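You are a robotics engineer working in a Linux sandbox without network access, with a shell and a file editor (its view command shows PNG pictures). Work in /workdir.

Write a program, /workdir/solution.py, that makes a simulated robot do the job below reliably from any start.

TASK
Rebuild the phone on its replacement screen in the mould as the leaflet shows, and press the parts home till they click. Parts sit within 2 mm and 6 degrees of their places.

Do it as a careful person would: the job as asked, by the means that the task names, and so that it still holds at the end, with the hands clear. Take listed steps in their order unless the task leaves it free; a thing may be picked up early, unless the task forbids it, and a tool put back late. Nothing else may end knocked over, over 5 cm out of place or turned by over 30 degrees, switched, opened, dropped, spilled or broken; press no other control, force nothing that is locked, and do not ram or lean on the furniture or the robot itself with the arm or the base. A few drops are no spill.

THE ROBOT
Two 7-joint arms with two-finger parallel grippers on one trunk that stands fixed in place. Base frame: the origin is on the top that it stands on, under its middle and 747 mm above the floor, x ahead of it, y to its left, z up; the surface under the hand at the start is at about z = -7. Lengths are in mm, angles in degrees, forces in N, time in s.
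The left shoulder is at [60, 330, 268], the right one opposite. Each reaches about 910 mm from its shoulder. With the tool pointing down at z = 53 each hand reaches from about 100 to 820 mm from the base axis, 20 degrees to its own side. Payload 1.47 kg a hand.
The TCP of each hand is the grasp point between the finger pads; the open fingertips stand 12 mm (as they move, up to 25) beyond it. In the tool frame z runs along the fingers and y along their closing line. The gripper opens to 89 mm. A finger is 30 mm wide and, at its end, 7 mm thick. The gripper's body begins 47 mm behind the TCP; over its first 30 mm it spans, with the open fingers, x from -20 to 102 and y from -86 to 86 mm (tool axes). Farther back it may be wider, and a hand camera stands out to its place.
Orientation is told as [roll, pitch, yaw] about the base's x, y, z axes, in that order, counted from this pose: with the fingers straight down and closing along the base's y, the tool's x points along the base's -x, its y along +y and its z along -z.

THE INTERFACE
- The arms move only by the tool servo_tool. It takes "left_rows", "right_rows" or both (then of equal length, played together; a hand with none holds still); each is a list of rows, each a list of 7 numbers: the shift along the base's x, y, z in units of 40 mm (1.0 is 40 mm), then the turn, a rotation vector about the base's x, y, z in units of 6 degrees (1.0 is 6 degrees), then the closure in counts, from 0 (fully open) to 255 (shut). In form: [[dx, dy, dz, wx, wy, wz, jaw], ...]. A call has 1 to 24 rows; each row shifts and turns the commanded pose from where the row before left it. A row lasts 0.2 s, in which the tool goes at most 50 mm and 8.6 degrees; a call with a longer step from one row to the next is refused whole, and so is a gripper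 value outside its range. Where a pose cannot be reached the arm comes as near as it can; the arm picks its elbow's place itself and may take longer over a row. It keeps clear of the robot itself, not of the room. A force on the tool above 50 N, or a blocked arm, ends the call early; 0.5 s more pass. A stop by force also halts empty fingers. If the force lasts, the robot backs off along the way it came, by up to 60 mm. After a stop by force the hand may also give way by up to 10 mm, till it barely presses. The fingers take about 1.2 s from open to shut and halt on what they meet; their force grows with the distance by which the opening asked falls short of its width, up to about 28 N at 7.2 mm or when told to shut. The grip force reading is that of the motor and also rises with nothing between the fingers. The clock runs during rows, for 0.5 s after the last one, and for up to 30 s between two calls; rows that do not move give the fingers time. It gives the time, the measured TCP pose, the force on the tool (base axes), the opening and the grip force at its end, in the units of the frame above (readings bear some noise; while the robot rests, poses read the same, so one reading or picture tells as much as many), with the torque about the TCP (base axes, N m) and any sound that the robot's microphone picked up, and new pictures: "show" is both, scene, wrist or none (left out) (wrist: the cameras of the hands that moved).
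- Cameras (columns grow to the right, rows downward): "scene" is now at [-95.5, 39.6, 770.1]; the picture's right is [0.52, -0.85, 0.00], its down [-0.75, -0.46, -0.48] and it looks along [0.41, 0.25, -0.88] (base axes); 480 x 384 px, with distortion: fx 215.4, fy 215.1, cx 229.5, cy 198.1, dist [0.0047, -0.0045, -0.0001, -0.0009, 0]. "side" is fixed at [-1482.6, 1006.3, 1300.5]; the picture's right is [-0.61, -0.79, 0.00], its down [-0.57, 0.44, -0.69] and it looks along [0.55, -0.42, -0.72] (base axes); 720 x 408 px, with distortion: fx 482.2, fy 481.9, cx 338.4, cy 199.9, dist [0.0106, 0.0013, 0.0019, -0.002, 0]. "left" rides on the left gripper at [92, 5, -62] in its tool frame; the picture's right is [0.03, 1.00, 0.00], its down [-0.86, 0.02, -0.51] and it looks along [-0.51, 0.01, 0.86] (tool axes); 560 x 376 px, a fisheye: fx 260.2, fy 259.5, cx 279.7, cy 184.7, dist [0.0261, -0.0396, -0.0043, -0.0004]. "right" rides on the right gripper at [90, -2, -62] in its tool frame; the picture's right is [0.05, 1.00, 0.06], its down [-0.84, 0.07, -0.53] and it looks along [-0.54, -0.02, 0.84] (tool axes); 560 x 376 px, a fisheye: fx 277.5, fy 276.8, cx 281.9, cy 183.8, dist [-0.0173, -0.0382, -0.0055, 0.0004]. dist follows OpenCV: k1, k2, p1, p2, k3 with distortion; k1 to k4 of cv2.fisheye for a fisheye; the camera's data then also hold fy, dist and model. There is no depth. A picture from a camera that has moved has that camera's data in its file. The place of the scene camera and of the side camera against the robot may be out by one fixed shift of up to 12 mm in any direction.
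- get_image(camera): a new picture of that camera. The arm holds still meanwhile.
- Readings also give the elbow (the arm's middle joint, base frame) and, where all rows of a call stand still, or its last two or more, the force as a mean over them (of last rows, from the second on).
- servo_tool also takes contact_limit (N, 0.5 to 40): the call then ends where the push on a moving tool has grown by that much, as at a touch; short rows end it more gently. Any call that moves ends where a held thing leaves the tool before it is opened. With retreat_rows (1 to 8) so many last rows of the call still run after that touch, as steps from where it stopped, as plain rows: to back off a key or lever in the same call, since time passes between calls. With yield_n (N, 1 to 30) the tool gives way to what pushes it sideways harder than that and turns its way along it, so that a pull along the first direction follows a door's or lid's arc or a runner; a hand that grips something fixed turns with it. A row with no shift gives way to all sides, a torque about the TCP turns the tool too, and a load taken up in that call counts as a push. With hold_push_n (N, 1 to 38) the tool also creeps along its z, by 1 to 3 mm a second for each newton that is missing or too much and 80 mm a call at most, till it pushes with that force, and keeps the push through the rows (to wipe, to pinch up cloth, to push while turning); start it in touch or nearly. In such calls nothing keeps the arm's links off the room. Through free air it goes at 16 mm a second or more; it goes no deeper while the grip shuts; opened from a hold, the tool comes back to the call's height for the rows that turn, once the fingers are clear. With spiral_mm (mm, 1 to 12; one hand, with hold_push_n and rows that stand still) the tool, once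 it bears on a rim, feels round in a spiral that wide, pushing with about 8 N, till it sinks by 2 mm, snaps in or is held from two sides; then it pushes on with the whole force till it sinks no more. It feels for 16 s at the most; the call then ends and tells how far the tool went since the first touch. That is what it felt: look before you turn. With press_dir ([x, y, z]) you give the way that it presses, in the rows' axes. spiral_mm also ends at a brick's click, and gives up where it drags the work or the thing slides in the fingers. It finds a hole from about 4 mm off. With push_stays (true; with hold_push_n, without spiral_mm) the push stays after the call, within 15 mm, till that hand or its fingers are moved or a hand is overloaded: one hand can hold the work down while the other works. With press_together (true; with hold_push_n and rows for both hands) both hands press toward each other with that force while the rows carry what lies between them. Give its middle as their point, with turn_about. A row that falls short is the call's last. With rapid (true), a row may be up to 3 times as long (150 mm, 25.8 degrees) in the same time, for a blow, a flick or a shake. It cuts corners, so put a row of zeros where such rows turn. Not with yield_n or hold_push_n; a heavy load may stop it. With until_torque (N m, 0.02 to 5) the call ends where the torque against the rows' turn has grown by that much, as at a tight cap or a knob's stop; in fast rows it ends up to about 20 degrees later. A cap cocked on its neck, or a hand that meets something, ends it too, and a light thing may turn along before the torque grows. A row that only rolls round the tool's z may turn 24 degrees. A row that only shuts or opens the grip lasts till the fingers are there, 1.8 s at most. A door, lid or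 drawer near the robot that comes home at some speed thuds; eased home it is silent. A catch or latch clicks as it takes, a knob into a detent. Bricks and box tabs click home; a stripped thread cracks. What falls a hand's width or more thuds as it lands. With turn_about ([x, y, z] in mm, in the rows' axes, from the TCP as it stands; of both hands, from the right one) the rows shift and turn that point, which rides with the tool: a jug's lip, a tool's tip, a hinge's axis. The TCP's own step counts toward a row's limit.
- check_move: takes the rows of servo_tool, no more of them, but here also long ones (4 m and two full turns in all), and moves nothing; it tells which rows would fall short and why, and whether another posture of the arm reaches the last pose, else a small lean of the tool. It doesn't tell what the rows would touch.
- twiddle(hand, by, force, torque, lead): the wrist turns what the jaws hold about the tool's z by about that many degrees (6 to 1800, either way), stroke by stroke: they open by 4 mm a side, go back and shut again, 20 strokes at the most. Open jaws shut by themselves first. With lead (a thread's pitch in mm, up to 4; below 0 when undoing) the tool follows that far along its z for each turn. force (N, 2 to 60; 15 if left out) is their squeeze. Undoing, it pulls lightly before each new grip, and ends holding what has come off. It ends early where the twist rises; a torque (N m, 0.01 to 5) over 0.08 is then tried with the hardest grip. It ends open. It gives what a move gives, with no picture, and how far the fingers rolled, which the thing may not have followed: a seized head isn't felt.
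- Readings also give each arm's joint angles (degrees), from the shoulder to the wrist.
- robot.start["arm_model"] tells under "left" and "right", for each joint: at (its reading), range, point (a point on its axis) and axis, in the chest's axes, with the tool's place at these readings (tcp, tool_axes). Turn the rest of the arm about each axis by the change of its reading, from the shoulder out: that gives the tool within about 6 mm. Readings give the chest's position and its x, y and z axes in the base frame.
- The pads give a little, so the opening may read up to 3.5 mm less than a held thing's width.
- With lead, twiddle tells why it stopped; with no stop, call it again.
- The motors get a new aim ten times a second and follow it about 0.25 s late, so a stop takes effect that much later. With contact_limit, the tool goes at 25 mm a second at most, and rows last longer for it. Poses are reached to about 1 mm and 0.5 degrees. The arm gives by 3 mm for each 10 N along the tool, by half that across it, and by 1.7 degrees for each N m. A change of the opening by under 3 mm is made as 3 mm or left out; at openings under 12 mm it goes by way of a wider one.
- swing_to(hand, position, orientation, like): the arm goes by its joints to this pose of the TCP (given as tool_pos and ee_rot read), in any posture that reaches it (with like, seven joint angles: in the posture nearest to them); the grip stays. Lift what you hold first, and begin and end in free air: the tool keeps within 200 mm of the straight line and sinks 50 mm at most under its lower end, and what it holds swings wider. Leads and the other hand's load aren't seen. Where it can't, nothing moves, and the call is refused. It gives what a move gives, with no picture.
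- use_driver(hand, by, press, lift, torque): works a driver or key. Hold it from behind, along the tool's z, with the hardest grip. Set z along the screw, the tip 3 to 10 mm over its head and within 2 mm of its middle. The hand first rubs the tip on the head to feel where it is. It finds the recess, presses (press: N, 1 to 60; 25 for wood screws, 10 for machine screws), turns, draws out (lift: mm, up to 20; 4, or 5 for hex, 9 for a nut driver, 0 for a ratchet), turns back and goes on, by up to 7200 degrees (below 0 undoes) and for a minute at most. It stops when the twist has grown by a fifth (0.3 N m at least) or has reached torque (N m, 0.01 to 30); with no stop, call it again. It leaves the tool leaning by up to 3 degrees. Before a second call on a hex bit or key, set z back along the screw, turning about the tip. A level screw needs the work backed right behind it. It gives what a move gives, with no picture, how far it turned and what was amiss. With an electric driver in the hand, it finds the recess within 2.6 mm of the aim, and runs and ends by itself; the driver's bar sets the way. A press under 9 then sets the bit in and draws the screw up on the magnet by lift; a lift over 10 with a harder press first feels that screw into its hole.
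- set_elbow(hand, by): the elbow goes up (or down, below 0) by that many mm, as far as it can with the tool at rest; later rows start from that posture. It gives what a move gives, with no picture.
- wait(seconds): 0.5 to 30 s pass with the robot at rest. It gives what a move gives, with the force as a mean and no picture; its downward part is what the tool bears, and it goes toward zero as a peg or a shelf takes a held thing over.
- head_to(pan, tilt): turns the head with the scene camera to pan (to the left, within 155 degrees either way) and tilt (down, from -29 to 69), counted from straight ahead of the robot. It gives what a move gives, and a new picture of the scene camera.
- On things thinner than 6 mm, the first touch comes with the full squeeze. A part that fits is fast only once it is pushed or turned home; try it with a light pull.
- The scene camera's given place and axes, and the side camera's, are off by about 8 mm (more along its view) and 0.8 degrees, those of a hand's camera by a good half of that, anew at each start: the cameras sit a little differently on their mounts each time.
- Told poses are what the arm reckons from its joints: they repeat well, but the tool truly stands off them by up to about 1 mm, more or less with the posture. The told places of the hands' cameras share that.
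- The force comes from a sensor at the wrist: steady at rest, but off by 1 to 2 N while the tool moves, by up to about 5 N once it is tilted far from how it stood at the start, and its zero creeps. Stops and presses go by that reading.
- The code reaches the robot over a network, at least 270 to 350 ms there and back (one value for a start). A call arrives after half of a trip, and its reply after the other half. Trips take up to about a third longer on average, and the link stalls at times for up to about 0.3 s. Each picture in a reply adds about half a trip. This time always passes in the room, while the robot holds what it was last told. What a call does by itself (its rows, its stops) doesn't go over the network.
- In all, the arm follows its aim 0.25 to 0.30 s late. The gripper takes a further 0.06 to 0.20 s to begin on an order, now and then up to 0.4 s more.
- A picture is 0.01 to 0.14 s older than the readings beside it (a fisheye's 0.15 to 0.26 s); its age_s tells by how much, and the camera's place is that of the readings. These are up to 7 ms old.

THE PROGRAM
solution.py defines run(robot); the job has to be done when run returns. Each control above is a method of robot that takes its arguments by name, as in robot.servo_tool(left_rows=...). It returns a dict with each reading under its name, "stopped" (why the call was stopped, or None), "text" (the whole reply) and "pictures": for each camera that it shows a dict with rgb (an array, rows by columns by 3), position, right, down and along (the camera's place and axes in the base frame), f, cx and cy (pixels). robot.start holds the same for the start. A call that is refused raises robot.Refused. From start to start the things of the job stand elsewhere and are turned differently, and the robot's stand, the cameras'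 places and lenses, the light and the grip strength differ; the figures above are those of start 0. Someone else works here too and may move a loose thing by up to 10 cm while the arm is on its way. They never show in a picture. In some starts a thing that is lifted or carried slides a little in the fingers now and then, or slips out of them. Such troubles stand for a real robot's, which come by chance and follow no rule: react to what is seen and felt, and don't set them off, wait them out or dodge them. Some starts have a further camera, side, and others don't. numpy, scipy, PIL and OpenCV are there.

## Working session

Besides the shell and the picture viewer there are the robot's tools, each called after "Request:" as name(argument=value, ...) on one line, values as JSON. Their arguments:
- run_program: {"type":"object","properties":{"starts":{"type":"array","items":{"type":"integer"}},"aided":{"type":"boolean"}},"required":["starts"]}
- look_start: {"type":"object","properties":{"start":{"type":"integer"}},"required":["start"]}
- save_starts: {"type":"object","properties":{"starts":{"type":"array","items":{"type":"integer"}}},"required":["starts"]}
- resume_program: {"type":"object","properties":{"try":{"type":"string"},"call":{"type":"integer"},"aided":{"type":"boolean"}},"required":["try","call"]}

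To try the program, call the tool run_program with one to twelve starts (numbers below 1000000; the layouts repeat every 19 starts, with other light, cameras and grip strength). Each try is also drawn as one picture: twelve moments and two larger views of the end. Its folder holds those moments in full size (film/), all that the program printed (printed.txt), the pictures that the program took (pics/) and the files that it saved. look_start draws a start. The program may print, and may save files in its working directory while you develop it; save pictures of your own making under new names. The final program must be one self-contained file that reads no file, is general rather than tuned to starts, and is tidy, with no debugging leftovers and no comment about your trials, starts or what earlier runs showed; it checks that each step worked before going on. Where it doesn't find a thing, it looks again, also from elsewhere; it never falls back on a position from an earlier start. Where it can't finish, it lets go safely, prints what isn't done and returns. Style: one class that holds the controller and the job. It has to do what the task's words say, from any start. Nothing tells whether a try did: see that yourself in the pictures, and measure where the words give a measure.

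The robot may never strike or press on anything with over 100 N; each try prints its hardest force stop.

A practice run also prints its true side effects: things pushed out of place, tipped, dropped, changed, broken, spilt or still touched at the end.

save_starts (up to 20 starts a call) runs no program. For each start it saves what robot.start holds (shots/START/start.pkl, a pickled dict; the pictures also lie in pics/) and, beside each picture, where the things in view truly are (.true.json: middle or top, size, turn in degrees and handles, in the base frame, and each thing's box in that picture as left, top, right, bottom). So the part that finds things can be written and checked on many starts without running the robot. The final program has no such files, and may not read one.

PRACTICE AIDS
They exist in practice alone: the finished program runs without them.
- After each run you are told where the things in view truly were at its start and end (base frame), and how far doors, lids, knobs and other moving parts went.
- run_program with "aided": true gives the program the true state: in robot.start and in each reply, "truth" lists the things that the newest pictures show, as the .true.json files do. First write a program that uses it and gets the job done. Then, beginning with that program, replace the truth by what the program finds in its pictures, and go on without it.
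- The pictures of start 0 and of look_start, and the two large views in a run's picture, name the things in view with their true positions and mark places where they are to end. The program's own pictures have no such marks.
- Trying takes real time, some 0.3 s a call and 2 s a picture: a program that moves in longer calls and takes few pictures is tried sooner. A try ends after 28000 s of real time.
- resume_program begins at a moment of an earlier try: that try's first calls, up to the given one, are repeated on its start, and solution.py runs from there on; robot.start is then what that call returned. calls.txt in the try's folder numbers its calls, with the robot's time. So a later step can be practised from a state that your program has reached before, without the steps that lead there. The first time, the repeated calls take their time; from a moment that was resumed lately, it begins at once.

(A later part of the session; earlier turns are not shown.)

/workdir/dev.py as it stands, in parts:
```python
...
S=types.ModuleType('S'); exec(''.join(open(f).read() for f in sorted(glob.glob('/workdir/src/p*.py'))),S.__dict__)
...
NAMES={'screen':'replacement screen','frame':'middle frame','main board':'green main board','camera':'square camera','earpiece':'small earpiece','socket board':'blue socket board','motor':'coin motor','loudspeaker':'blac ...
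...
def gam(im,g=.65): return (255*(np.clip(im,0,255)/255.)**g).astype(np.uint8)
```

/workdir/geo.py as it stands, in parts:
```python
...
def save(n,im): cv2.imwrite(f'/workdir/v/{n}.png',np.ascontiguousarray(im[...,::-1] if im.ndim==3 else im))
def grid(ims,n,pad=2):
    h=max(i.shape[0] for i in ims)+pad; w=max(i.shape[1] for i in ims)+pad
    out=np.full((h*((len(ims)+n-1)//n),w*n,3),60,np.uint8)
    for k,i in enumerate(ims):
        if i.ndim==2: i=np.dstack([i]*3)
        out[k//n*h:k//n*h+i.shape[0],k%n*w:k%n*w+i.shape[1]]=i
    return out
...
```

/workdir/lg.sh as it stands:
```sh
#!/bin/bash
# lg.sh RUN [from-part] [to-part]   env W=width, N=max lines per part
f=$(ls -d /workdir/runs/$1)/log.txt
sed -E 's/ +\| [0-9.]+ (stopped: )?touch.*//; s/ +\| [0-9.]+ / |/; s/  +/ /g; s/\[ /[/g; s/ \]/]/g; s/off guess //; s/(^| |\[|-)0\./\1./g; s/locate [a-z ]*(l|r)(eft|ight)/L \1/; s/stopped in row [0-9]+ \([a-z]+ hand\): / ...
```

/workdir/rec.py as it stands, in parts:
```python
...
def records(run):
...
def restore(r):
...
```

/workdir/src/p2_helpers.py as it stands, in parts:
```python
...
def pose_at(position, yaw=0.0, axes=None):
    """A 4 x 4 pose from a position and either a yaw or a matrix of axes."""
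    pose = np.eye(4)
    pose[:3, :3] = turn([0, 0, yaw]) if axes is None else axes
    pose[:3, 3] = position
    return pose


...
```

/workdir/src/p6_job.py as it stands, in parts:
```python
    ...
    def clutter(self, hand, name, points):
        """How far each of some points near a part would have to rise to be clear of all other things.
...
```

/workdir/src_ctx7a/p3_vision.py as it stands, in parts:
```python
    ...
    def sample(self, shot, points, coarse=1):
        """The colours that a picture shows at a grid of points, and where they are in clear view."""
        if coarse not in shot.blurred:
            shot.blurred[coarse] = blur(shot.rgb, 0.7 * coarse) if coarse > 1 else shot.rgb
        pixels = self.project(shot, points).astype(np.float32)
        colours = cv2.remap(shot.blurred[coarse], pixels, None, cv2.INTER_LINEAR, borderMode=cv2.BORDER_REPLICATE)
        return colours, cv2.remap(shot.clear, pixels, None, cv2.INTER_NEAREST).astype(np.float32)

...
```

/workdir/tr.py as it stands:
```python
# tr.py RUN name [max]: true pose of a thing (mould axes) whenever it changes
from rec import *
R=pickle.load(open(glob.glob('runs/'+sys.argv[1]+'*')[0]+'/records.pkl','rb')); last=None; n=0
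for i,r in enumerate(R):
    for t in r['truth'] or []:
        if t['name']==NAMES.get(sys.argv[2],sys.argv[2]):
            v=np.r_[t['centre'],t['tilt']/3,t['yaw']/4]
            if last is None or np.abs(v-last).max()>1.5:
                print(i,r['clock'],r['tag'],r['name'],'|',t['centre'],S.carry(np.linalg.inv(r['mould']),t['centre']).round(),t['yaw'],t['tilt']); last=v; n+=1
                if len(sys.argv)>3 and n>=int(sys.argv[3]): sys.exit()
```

```bash
cd /workdir; python3 tr.py 042_start61 screen | head -14 | cut -c1-130; python3 rv.py 042_start61 | sed -n 7,24p | cut -c1-140; python3 rv.py 042_start61 150 1.0 4 10 13:0 14:0 14:1 15 16 17:0 17:1
```

```text
0 55.9 cal mould | [232.0, 170.0, 10.0] [-200.    3.   -7.] -33.0 0
8 280.7 held screen | [251.0, -29.0, 34.0] [-0. -0. 17.] -84.0 0
9 309.7 locate screen | [251.0, -29.0, 18.0] [-0. -0.  1.] -84.0 0
16 447.8 held frame | [252.0, -41.0, 32.0] [12. -1. 15.] -80.0 7
17 466.0 locate frame | [252.0, -40.0, 22.0] [11. -0.  5.] -84.0 4
26 726.5 held frame | [252.0, -40.0, 31.0] [11. -1. 14.] -84.0 0
27 743.9 locate frame | [252.0, -40.0, 22.0] [11. -1.  5.] -84.0 4
45 1226.8 locate main board | [252.0, -42.0, 22.0] [12. -1.  5.] -84.0 4
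48 1292.6 locate main board | [253.0, -44.0, 22.0] [14. -1.  5.] -83.0 4
56 1477.9 locate camera | [252.0, -46.0, 22.0] [15. -1.  4.] -84.0 4
57 1507.2 locate camera | [253.0, -48.0, 23.0] [17. -1.  5.] -82.0 4
106 2122.7 locate camera | [253.0, -53.0, 23.0] [22. -1.  6.] -84.0 5
110 2194.1 locate camera | [254.0, -55.0, 23.0] [24. -1.  6.] -84.0 5
148 2777.0 locate earpiece | [254.0, -53.0, 23.0] [22. -0.  5.] -83.0 5
6 locate screen r [233.  170.3   9.7   0.   -0.  -32.6] 0.87 ([232.0, 170.0, 10.0], 9.0, -33.0, 0)
7 pre screen r [233.1 170.2   9.7   0.   -0.  -32.6] 0.86 ([232.0, 170.0, 10.0], 9.0, -33.0, 0)
8 held screen r [251.6 -29.4  32.8   0.1   0.2 -83.7] 0.78 ([251.0, -29.0, 34.0], 32.0, -84.0, 0)
9 locate screen r [251.3 -29.1  17.2   0.    0.  -83.8] 0.84 ([251.0, -29.0, 18.0], 17.0, -84.0, 0)
10 locate screen r [251.4 -29.1  17.   -0.    0.  -83.8] 0.84 ([251.0, -29.0, 18.0], 17.0, -84.0, 0)
11 locate frame r [281.6 247.5   8.6   0.    0.  148.1] 0.88 ([281.0, 247.0, 11.0], 9.0, 148.0, 0)
12 pre frame r [281.2 247.9   8.6   0.   -0.  148.1] 0.88 ([281.0, 247.0, 11.0], 9.0, 148.0, 0)
13 again frame r [254.7 -17.7  22.6   1.1   2.8 -88.6] 0 ([254.0, -17.0, 25.0], 19.0, -89.0, 3)
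14 locate frame r [254.6 -17.2  22.6   1.6   2.9 -88.7] 0.89 ([254.0, -17.0, 25.0], 19.0, -89.0, 3)
15 pre frame r [254.9 -17.1  22.6   1.6   2.9 -88.8] 0.86 ([254.0, -17.0, 25.0], 19.0, -89.0, 3)
16 held frame r [251.8 -30.5  33.3   4.4   2.8 -84.3] 0.52 ([251.0, -31.0, 38.0], 32.0, -84.0, 6)
17 locate frame r [250.8 -28.8  22.6   0.4  -4.1 -83.7] 0.87 ([251.0, -29.0, 24.0], 18.0, -84.0, 4)
18 locate frame r [250.6 -29.5  22.6   0.5  -4.  -84.1] 0.81 ([250.0, -29.0, 24.0], 18.0, -84.0, 4)
19 locate frame r [251.4 -29.1  22.5   0.5  -4.1 -83.8] 0.86 ([251.0, -29.0, 24.0], 18.0, -84.0, 4)
20 locate frame r [250.9 -29.7  22.6   0.5  -4.1 -83.8] 0.88 ([251.0, -30.0, 24.0], 18.0, -84.0, 4)
21 locate frame r [251.5 -28.7  22.5   0.5  -4.1 -83.7] 0.87 ([251.0, -29.0, 24.0], 18.0, -84.0, 4)
22 locate frame r [250.7 -29.5  22.8   0.5  -4.  -84.1] 0.86 ([251.0, -30.0, 24.0], 18.0, -84.0, 4)
23 locate frame r [251.6 -28.9  22.6   0.4  -4.1 -83.6] 0.87 ([252.0, -29.0, 24.0], 18.0, -84.0, 4)Traceback (most recent call last):
  File "/workdir/rv.py", line 8, in <module>
    print(i,r['tag'],r['name'],r['hand'][0],pp(r['pose']).round(1) if 'pose' in r else '',round(r.get('likeness',0),2),(t[0]['centre'],t[0]['foot_top_z'][0],t[0]['yaw'],t[0]['tilt']) if t else '')
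                                            ~~^^^^^^^^^^^
  File "/workdir/dev.py", line 10, in pp
    def pp(P): return np.r_[P[:3,3],Rot.from_matrix(P[:3,:3]).as_euler('xyz',degrees=True)]
                            ~^^^^^^
TypeError: 'NoneType' object is not subscriptable
```

View /workdir/v/a.png

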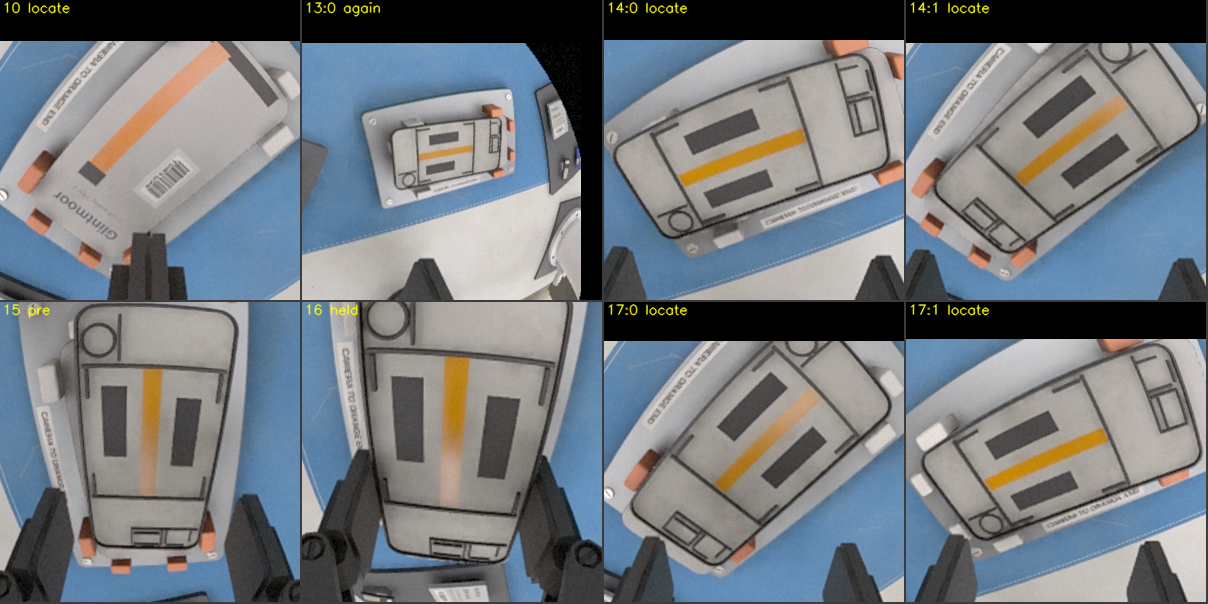

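```bash
cd /workdir && sed -i "s/if 'pose' in r else/if r.get('pose') is not None else/" rv.py; W=170 N=30 ./lg.sh 042_start64 screen frame | grep -v "^TA\|^ L"; W=170 N=70 ./lg.sh 042_start64 shield earpiece | grep -v "^TA"
```

```text
== screen 208.3
 way left (1,0,0,0,-3,0,.0,3) 2.0 risk 1.0 r 205 289
 ll .85 1.0 [.33 -.13 -.04] |the held thing left the tool
grip True [-.19 -1.86 4.87] 55.9 53.6 [-.5 -.5 -.4] lifted .0 [. . -.1]
 way left (0,0,0,0,-3,3,.0,4) 2.4 risk .0 r 198 296
 ll .85 1.0 [.22 .19 -.04] grip True [-.03 -.98 6.8] 55.9 54.7 [1.3 .5 2.7] lifted .0 [. -.2 -.1]
 way left (0,180,0,0,3,-3,.0,4) 3.9 risk .0 r 196 296
 ll .82 1.0 [-.23 -.08 .05] grip True [.19 1.85 6.87] 55.9 54.0 [1.1 .9 2.9] lifted .0 [.1 . .1]
 way left (1,180,0,0,0,-3,.0,3) 4.4 risk 1.0 r 201 289
 ll .81 1.0 [-.13 .12 .01] grip True [.28 1.51 6.37] 55.9 54.0 [.5 .7 3.4] lifted .0 [-.1 -.1 .]
 way left (2,180,0,0,0,-6,.0,6) 4.7 risk 1.0 r 189 305
 ll .86 1.0 [-.11 .08 -.] grip False [-.35 1.68 .29] 55.9 57.5 [2.2 1.1 2.] lifted 56.8 [-1.3 -.4 -3.4]
 sighting 13 .72 [252. 371. 11.] 
 way left (2,0,0,0,-6,3,.0,7) 5.8 risk 1.0 r 193 304
 ll .85 1.0 [-.04 .02 -.03] grip False [-.13 -.15 1.01] 55.9 56.0 [-.4 -.8 -.4] lifted 56.0 [. -.1 -.3]
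 held .8 .98 [-.55 -.22 -.13 -. . -.12] put 0 True [.4 .27 -.3] fall .0
 offset [-.09 .12 .17 . . .26]
== shield 1574.9
 L r [.93,.35] [-.3 -2.7 1.7 .1 -2. .1] z -5.62
 way right (0,0,0,0,0,0,1.1,0) .8 risk .0 r 261 528
 ll .64 1.0 [.09 -.07 .19] grip False [.13 .29 .3] 49.6 49.1 [.4 1.1 1.2] lifted 49.1 [-.2 -.2 -.2]
 |the held thing left the tool
 sighting 0 1.13 [273. -142. 1.] 
 L r [.41,.92] [-4.4 .5 .5 4.6 .1 179.8] z -14.7
 way right (0,0,0,0,3,0,.7,3) 3.2 risk 2.0 r 279 527
 ll .73 1.0 [.32 -.08 .26] grip True [-.2 -.19 1.99] 49.6 48.0 [-2. .8 7.9] lifted .0 [.2 .7 -.1]
 L r [.38,-.03,.91,.44,.91,.46] [-2.4 -17.8 -.5 -. -. 3.7] z -15.15
 way right (0,0,-13,0,0,0,1.1,0) 4.9 risk 2.0 r 293 529
 ll .64 1.0 [.88 .11 -.05] grip True [.45 -.28 1.9] 49.6 48.4 [.6 1.3 5.1] lifted .0 [.6 1.6 .1]
 L r [.41,-.03,.91,.44,.91,.44] [-3.7 -15.3 -. -. -. 1.5] z -15.18
 way right (0,0,9,0,0,0,2.7,0) 7.0 risk 2.0 r 315 508
 touch ('right',3) 18 3.2 .58 slid [5.9 8.1 .] [5.4 6.8 1.3 -.1] [3.4 .4 4.8]
 L r [.89,.02] [-3.7 -4.6 .5 -.2 -2.8 .1] z -14.69
 way right (0,0,0,0,3,0,.7,3) 3.0 risk 2.0 r 304 527
 ll .74 1.0 [.37 -.08 -.01] |the held thing left the tool
grip True [1.04 -1.1 3.76] 49.6 47.6 [.4 1.4 .3] lifted .0 [.1 . -.1]
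 L r [.43,.4,.92,.3,.92,.46] [-.7 -10.5 -.1 -.2 -2.8 1.7] z -14.74
 way right (1,0,-13,0,0,3,3.2,3) 5.1 risk .9 r 330 511
 ll .79 1.0 [-.13 .03 -.03] TA: something is in the way of the shield.
 L r [.91,.4] [. . -. -.1 -3. -.] z -14.79
 sighting 0 1.05 [322. -173. -.] 
 L r [.2,.49,.19,.34,.46,.4,.46] [-.5 1.4 9.2 . -. 172.3] z -7.64
 sighting 0 1.01 [333. -32. 2.] 
 L r [.26,.02,.34,.52,.45,.52,.38] [1.6 -5.4 7.5 -. -. -2.] z -7.18
 sighting 0 1.0 [321. -117. -1.] 
 L r [.15,.37,.21,.9,.37,.9,.46] [-20.1 9.1 2.1 -. -. 6.7] z -15.23
 way right (0,0,-13,0,0,0,1.1,0) 4.9 risk 2.0 r 313 529
 ll .64 1.0 [.29 -.01 .09] grip True [.44 -1.01 2.68] 49.6 48.9 [.6 -1. 8.8] lifted .0 [.1 .2 .]
 L r [.43,.42,.91,.46,.91,.44] [-2.3 -10.3 .3 -. -. 1.3] z -14.95
 way right (1,0,0,0,0,0,3.1,0) 4.5 risk .7 r 330 515
 ll .85 1.0 [.19 .14 -.1] TA: something is in the way of the shield.
 L r [.93,.42] [.4 -. .2 -.1 -2.5 -.2] z -14.75
 way right (0,0,9,0,0,0,2.7,0) 7.3 risk 2.0 r 330 508
 touch ('right',1) 18 3.2 2.14 slid [-9.1 1.7 .] [-9.1 1.8 -.6 .3] [.9 -.9 2.8]
 L r [.01,-.41,.93,.46,.93,.45] [-8.3 1.1 .2 -.2 -2.5 .4] z -14.59
 way right (0,0,0,0,3,0,.7,3) 3.0 risk 2.0 r 324 527
 ll .72 1.0 [.28 -.12 -.02] grip True [.67 -2.11 3.31] 49.6 45.6 [1.2 .7 7.1] |the held thing left the tool
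lifted 48.0 [. . .]
 L r [.93,.4] [.6 .5 -.4 -.1 -2.6 .1] z -14.99
 way right (1,0,0,0,0,3,3.6,3) 4.8 risk 1.3 r 332 514
 ll .86 1.0 [-.18 .42 .] TA: something is in the way of the shield.
 L r [.93,.42] [-.1 .1 .2 -.2 -2.5 .] z -14.78
 sighting 0 1.01 [333. -113. -2.] 
 L r [.16,.29,.2,.91,.33,.91,.47] [-21.3 11.5 3.2 -. -. 5.7] z -15.09
 way right (0,0,-13,0,0,0,1.1,0) 4.9 risk 2.0 r 323 529
 ll .64 1.0 [.45 .18 .04] grip True [-.18 -1.12 1.83] 49.6 48.0 [.7 1.1 4.3] |the held thing left the tool
lifted .0 [.8 1.6 .6]
!!!!! NOT SEATED shield
```

```bash
cd /workdir && python3 rv.py 042_start64 shield | cut -c1-140 | grep -v " pre " | head -9
```

```text
82 locate shield r [ 271.7 -167.5   10.8    0.1   -2.    97.6] 0.93 ([272.0, -167.0, 11.0], 10.0, 98.0, 0)
84 again shield r [ 272.8 -142.5    1.2    0.    -0.   -85.4] 0 ([273.0, -138.0, 2.0], 1.0, 95.0, 0)
85 locate shield r [ 273.  -138.1    1.7    0.1   -2.9   94.4] 0.92 ([273.0, -138.0, 2.0], 1.0, 95.0, 0)
87 locate shield r [ 291.  -139.1    1.2   -0.    -0.    98.1] 0.91 ([291.0, -139.0, 2.0], 1.0, 98.0, 0)
89 locate shield r [ 306.6 -140.6    1.2   -0.    -0.    99.6] 0.91 ([307.0, -141.0, 2.0], 1.0, 100.0, 0)
90 locate shield r [ 303.  -138.4    1.7   -0.2   -2.8   99.7] 0.89 ([303.0, -138.0, 2.0], 1.0, 100.0, 0)
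92 locate shield r [ 313.5 -137.4    1.7   -0.2   -2.8  101.4] 0.92 ([314.0, -137.0, 2.0], 1.0, 101.0, 0)
94 locate shield r [ 313.5 -137.4    1.6   -0.1   -3.   101.3] 0.91 ([314.0, -137.0, 2.0], 1.0, 101.0, 0)
95 again shield r [ 322.1 -173.1   -0.4  -17.6    4.4   98.4] 0 ([314.0, -137.0, 2.0], 1.0, 101.0, 0)
```

```bash
cd /workdir && python3 rv.py 042_start64 110 1.4 4 6:0 6:1 7 9 85:0 85:1 92:0 93
```

```text
(no output)
```

View /workdir/v/a.png

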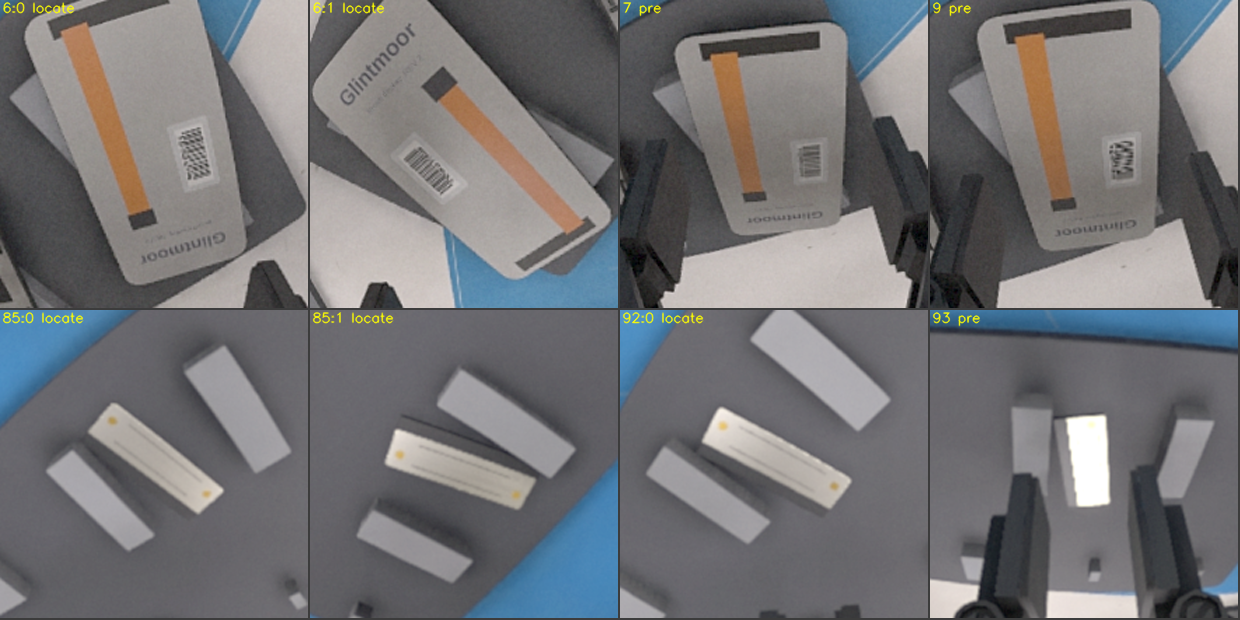

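```bash
cd /workdir && cat > u35.py <<'EOF'
# u35.py RUN idx : height map that clutter() reads round a part
from rec import *
ims=[]
for a in sys.argv[1:]:
    run,i=a.split('#'); R=records(run); r=R[int(i)]; B,shots=restore(r); n=r['name']; h=r['hand']; pad=r['mould'][2,3]
    T={t['name']:t for x in R[:6] for t in x['truth']}; B.stands={k:S.pose_at([*T[v]['centre'][:2],pad-7.2],T[v]['yaw']) for k,v in NAMES.items() if v in T}
    B.places={n:r['pose']}; B.close_shots=shots
    g=np.arange(-60,60,.5); P=np.dstack([*np.meshgrid(g,g),np.zeros((240,240))])+[*r['pose'][:2,3],pad-21]
    H=np.concatenate([B.clutter(h,n,p) for p in P.reshape(4,-1,3)]).reshape(240,240)
    ims+=[gam(B.sample(s,P+[0,0,13.8])[0]) for s in shots]+[np.dstack([np.clip(H*12,0,255).astype(np.uint8)]*3)]
    print([np.percentile(B.sample(s,P+[0,0,13.8],2)[0].reshape(-1,3),[30,85],axis=0).round().tolist() for s in shots])
save('a',grid(ims,6))
EOF
python3 u35.py "042_start64#92" "042_start64#85"; grep -a survey runs/042_start64/log.txt
```

```text
[[[64.0, 64.0, 68.0], [76.0, 95.0, 124.0]], [[57.0, 61.0, 66.0], [74.0, 100.0, 124.0]]]
[[[58.0, 60.0, 65.0], [73.0, 103.0, 129.0]], [[49.0, 57.0, 62.0], [69.0, 94.0, 130.0]]]
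survey {'screen': (0.75, 252, 369, 128), 'frame': (0.86, 311, 459, 120), 'main board': (0.92, 273, -127, -112), 'camera': (0.86, 261, -222, 43), 'earpiece': (0.89, 182, -141, 99), 'motor': (0.93, 173, -200, 0), 'loudspeaker': (0.91, 200, -12, 90), 'battery': (0.92, 292, -33, -98), 'shield': (0.93, 269, -168, 98), 'cover': (0.93, 364, 539, -30), 'socket board': (0.9, 192, -78, -98)}
```

View /workdir/v/a.png

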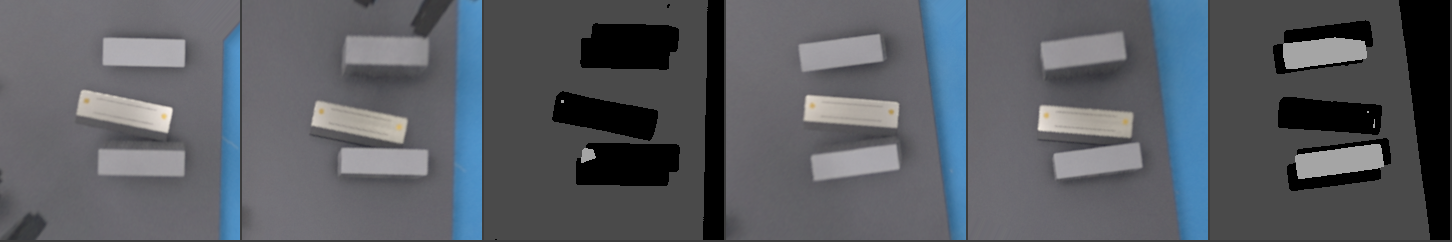

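```bash
cd /workdir && ./build.sh && wc -l src/*.py solution.py && cat src/p0_head.py src/p1_models.py src/p1b_consts.py
```

```text
    12 src/p0_head.py
   122 src/p1_models.py
    53 src/p1b_consts.py
   147 src/p2_helpers.py
   320 src/p3_vision.py
   228 src/p4_motion.py
   274 src/p5_find.py
   454 src/p6_job.py
  1610 solution.py
  3220 total
"""Rebuilds a phone in its mould, part by part, as the leaflet shows.

Things are found by matching drawn models of them against the pictures of the
hand cameras. Lengths are in mm, angles in degrees and forces in N.
"""
from itertools import product
from types import SimpleNamespace

import cv2
import numpy as np
from scipy.spatial.transform import Rotation

COLOURS = {
    "plate": (123, 124, 127), "white": (176, 167, 160), "orange": (203, 107, 60), "steel": (138, 133, 127),
    "black": (30, 29, 30), "grey": (43, 42, 42), "rest": (50, 49, 52), "label": (178, 173, 172),
    "print": (105, 101, 99), "amber": (172, 100, 28), "green": (45, 77, 56), "copper": (125, 85, 58),
    "gold": (145, 117, 58), "brass": (108, 86, 40), "blue": (40, 49, 108), "cover": (44, 51, 87),
    "navy": (41, 47, 60), "lens": (33, 49, 82), "red": (126, 49, 41), "yellow": (167, 132, 41),
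}
SHAPES = {
    "mould": [
        ("plate", -84.3, 84.3, -49.8, 49.8, -20, -12, 5),
        ("label", -30, 30, -47.5, -40.6, -12, -12, 0),
        ("print", -27.5, 27.5, -45.3, -42.8, -12, -12, 0),
        ("steel", -79, -73, -44.6, -38.6, -12, -11, 3),
        ("steel", -79, -73, 38.6, 44.6, -12, -11, 3),
        ("steel", 73, 79, -44.6, -38.6, -12, -11, 3),
        ("steel", 73, 79, 38.6, 44.6, -12, -11, 3),
        ("grey", -53.9, 53.9, -21.3, 21.3, -12, 0, 0),
        ("white", -52, -37.6, 29.2, 36.4, -12, 7.2, 1),
        ("white", -52, -37.6, -36.4, -29.2, -12, 7.2, 1),
        ("white", -67.8, -60.6, 11, 22.4, -12, 7.2, 1),
        ("white", -67.8, -60.6, -22.4, -11, -12, 7.2, 1),
        ("orange", 37.6, 52, 29.2, 36.4, -12, 7.2, 1),
        ("orange", 37.6, 52, -36.4, -29.2, -12, 7.2, 1),
        ("orange", 60.6, 67.8, 11, 22.4, -12, 7.2, 1),
        ("orange", 60.6, 67.8, -22.4, -11, -12, 7.2, 1),
    ],
    "screen": [
        ("black", -60, 60, -28.5, 28.5, 0, 1.6, 7.5),
        ("steel", -59.7, 59.7, -28.2, 28.2, 1.6, 2.1, 7.2),
        ("grey", -57.3, -50.7, -19.3, 19.3, 2.1, 2.1, 0),
        ("amber", -53, 21, -16.4, -7.5, 2.1, 2.1, 0),
        ("grey", 21, 28.5, -17.3, -7, 2.1, 2.1, 0),
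        ("label", -9.5, 19, 6.5, 21, 2.1, 2.1, 0),
        ("print", -5.7, 14.5, 9.5, 18.3, 2.1, 2.1, 0),
    ],
    "frame": [
        ("black", -60, 60, -28.5, 28.5, 0, 1.2, 7.5),
        ("steel", -59, 59, -27.5, 27.5, 1.2, 1.2, 6.5),
        ("grey", -25, 5.6, 9.4, 18.6, 1.2, 1.2, 0),
        ("grey", -28.9, 1.8, -18.6, -9.4, 1.2, 1.2, 0),
        ("amber", -35.8, 22.3, -3.3, 3.3, 1.2, 1.2, 0),
        ("black", -60, 60, -28.5, 28.5, 1.2, 2.4, 7.5, 1.0),
        ("black", -37.7, -36.5, -26, 26, 1.2, 3.5, 0),
        ("black", 22.9, 24.1, -26, 26, 1.2, 3.5, 0),
        ("black", -36.5, -24.5, 24, 25, 1.2, 3.5, 0),
        ("black", -36.5, -24.5, -25, -24, 1.2, 3.5, 0),
        ("black", 10.8, 22.9, 24, 25, 1.2, 3.5, 0),
        ("black", 10.8, 22.9, -25, -24, 1.2, 3.5, 0),
        ("black", -53.2, -40.4, -26.4, -13.6, 1.2, 2.3, 6.4, 0.8),
        ("black", -56.5, -38.9, -12.8, -12, 1.2, 2.3, 0),
        ("black", 43.7, 44.5, -8, 27, 1.2, 2.3, 0),
        ("black", 44.5, 53.5, 22.4, 23.2, 1.2, 2.3, 0),
        ("black", 44.5, 56.5, 9.7, 10.5, 1.2, 2.3, 0),
        ("black", 56.3, 57.1, 10, 20.5, 1.2, 2.3, 0),
        ("black", 44.5, 56.4, 7.5, 8.3, 1.2, 2.3, 0),
        ("black", 44.5, 56.4, -8.3, -7.5, 1.2, 2.3, 0),
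        ("black", 47.1, 47.9, -7.5, 7.5, 1.2, 2.3, 0),
        ("black", 55.6, 56.4, -7.5, 7.5, 1.2, 2.3, 0),
    ],
    "main board": [
        ("green", -15.6, 3, -25.5, 25.5, 0, 1.2, 0.5),
        ("green", 2, 15.6, -23.4, -9.1, 0, 1.2, 0.5),
        ("steel", -13.9, 0.9, 4, 20, 1.2, 2.2, 0),
        ("copper", -12.9, 0.1, -12, 1, 1.2, 2.2, 0),
        ("grey", 5.4, 13.1, -20.2, -12.4, 1.2, 1.8, 0),
        ("grey", -10.8, -2, -21.2, -17.3, 1.2, 1.8, 0),
        ("gold", -8.2, -4.5, -21, -17.4, 1.8, 1.8, 0),
    ],
    "camera": [
        ("rest", -5.1, 5.1, -5.1, 5.1, 0, 1.1, 0.3),
        ("brass", -5.15, 5.15, -5.15, 5.15, 1.1, 3.2, 0.3),
        ("rest", -5.1, 5.1, -5.1, 5.1, 3.2, 3.4, 0.3),
        ("grey", -4.1, 4.1, -4.1, 4.1, 3.4, 5.2, 4.1),
        ("lens", -2.2, 2.2, -2.2, 2.2, 5.2, 5.2, 2.2),
    ],
    "earpiece": [
        ("steel", -3.5, 3.5, -6.75, 6.75, 0, 3, 0.7),
        ("red", -2, 2, -5, 5, 3, 3, 0),
    ],
    "socket board": [
        ("blue", -8.6, 8.6, -17.4, 17.4, 0, 1.2, 0.7),
        ("steel", -8.8, -1, -10.5, -1.6, 1.2, 2.1, 0),
        ("black", 3, 6.8, 2.4, 12.4, 1.2, 1.9, 0),
        ("gold", 3.8, 6, 2.9, 11.8, 1.9, 1.9, 0),
        ("label", -3.3, -1.7, 9.1, 10.1, 1.2, 1.2, 0),
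        ("label", -6.5, -4.9, 5.7, 6.7, 1.2, 1.2, 0),
        ("label", -3.3, -1.7, 2.2, 3.2, 1.2, 1.2, 0),
    ],
    "motor": [
        ("steel", -4.85, 4.85, -4.85, 4.85, 0, 3, 4.85),
        ("yellow", -3.7, 3.7, -3.7, 3.7, 3, 3, 3.7),
    ],
    "loudspeaker": [
        ("black", -8.6, 8.6, -16.4, 16.4, 0, 2.8, 1.2),
        ("steel", -6.2, 6.2, -2.1, 14.2, 2.8, 2.8, 0),
        ("white", -6.2, 6.2, -13.7, -9.1, 2.8, 2.8, 0),
    ],
    "battery": [
        ("steel", -29, 29, -23.2, 23.2, 0, 4.3, 1.2),
        ("navy", 17.3, 28.5, -22.7, 22.7, 4.3, 4.3, 0),
        ("gold", 25, 29, 2.3, 12, 4.3, 4.3, 0),
        ("label", -26, 6, -19.7, -9.9, 4.3, 4.3, 0),
        ("print", -22.5, 2, -17, -12, 4.3, 4.3, 0),
        ("print", -25.6, -1, 4.9, 8.1, 4.3, 4.3, 0),
        ("print", -25.6, -3.8, 13.9, 17.2, 4.3, 4.3, 0),
    ],
    "shield": [
        ("steel", -9.1, 4.9, -25.2, 25.2, 0, 1.5, 0.7),
        ("grey", 4.9, 9.1, -25.2, 25.2, 0, 1.5, 0),
        ("gold", -5, -2.4, 20, 22.6, 1.5, 1.5, 1.3),
        ("gold", -5, -2.4, -22.6, -20, 1.5, 1.5, 1.3),
        ("print", -6.3, -5.7, -16.5, 16.5, 1.5, 1.5, 0),
        ("print", 1.4, 2, -16.5, 16.5, 1.5, 1.5, 0),
    ],
    "cover": [
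        ("cover", -60, 60, -28.5, 28.5, 0, 4.1, 7.5),
        ("black", 42.5, 55.8, 1.8, 23.5, 4.1, 4.4, 5),
        ("steel", 45.7, 54.1, 12.8, 21.2, 4.4, 4.4, 4.2),
        ("navy", 47.2, 52.6, 14.3, 19.7, 4.4, 4.4, 2.7),
        ("white", 47.2, 51.4, 4.5, 8.7, 4.4, 4.4, 2.1),
    ],
}
SEATS = {
    "mould": (0, 0, 0), "screen": (0, 0, 0), "frame": (0, 0, 2.1), "main board": (40.2, 0, 3.3),
    "camera": (50.4, 16.4, 3.3), "earpiece": (51.7, 0, 3.3), "socket board": (-47.3, 5.8, 3.3),
    "motor": (-46.8, -20, 3.3), "loudspeaker": (-47.3, 5.8, 5.4), "battery": (-6.8, 0, 3.3),
    "shield": (33.9, 0, 6.0), "cover": (0, 0, 5.4),
}
ORDER = ("screen", "frame", "main board", "camera", "earpiece", "socket board", "motor", "loudspeaker",
         "battery", "shield", "cover")
UNCLIPPED = ("screen", "earpiece", "motor")
POCKETED = ("camera", "earpiece", "motor")
SYMMETRY = {"camera": 90, "earpiece": 180, "motor": 1}
# The weight of colour against brightness for the parts that only their colours give away.
VIVID = {"camera": 10.0, "shield": 5.0, "cover": 6.0}
# The level beyond which white is glare on a plain, glossy part.
GLOSSY = {"cover": 44}

# The tool's yaw and place on a part, the width between the pads, and how far the tips go under the part's bottom.
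# The corners of a pedestal stand out beside the long edges of its part, so the grips by the ends come first.
GRIPS = {
    "screen": [(0, x, 0, 57, 3) for x in (0, -18, 18)],
    "frame": [(0, x, 0, 57, 2) for x in (0, -18, 18)],
    "main board": [(0, -15, 0, 51, 1.7), (90, -6.3, 9, 18.6, 1.7)],
    "camera": [(0, 0, 0, 10.5, 0.4), (90, 0, 0, 10.5, 0.4)],
    "earpiece": [(90, 0, -4, 7, 0.3), (0, 0, 0, 13.5, 0.3)],
    "socket board": [(0, 0, 0, 34.8, 1.7), (90, 0, 0, 17.2, 1.7)],
    "motor": [(90, 0, 7, 9.7, 0.3), (0, 0, 0, 9.7, 0.3)],
    "loudspeaker": [(0, 0, 0, 32.8, 0.7), (90, 0, 0, 17.2, 0.7)],
    "battery": [(0, 0, 0, 46.4, -0.3), (90, 0, 0, 58, -0.3)],
    "shield": [(0, -12.5, 0, 50.4, 1.5), (90, 0, -4, 18.2, 1.5)],
    "cover": [(0, x, 0, 57, 0.8) for x in (0, -18, 18)],
}
# The yaw and the place of the shut fingers where they press a part and miss its neighbours.
PRESSES = {
    "frame": (0, -6, 0), "main board": (90, -6, 0), "camera": (0, -8, 0), "earpiece": (0, -10, 0),
    "socket board": (90, 0, 0), "motor": (90, 0, 8), "loudspeaker": (90, 0, 0), "shield": (90, 0, 0),
}

# Heights over the mould's pad.
MAT, TRAY, PLATE, PEDESTAL, PHONE, HOVER, CARRY = -21.0, -14.8, -12.0, -7.2, 5.0, 12.0, 16.0
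# A small part tips over when it falls this far with its middle this share of its half width beyond an edge.
TUMBLE, OVERHANG = 10.0, 0.55

HANDS = ("left", "right")
OTHER = {"left": "right", "right": "left"}
SIDE = {"left": 1, "right": -1}
FULL_OPENING = 88.8
FINGER_WIDTH, FINGER_END = 30.0, 7.0
# The wrist's height over the TCP, and its distances from its own and from the other arm's base.
WRIST_HEIGHT, NEAREST, FARTHEST, NEAREST_OTHER = 225.0, 210.0, 715.0, 180.0
MOUNT_SPREAD = (6.0, 6.0, 6.0, 0.5, 0.5, 0.5)
ARM_WOBBLE = (0.15, 0.15, 0.15, 0.06, 0.06, 0.06, 0.0)
LIKE, VERY_LIKE = 0.55, 0.75
SLIDE_PRESS, LIGHT_PRESS, FULL_PRESS = 5.0, 8.0, 37.0
```

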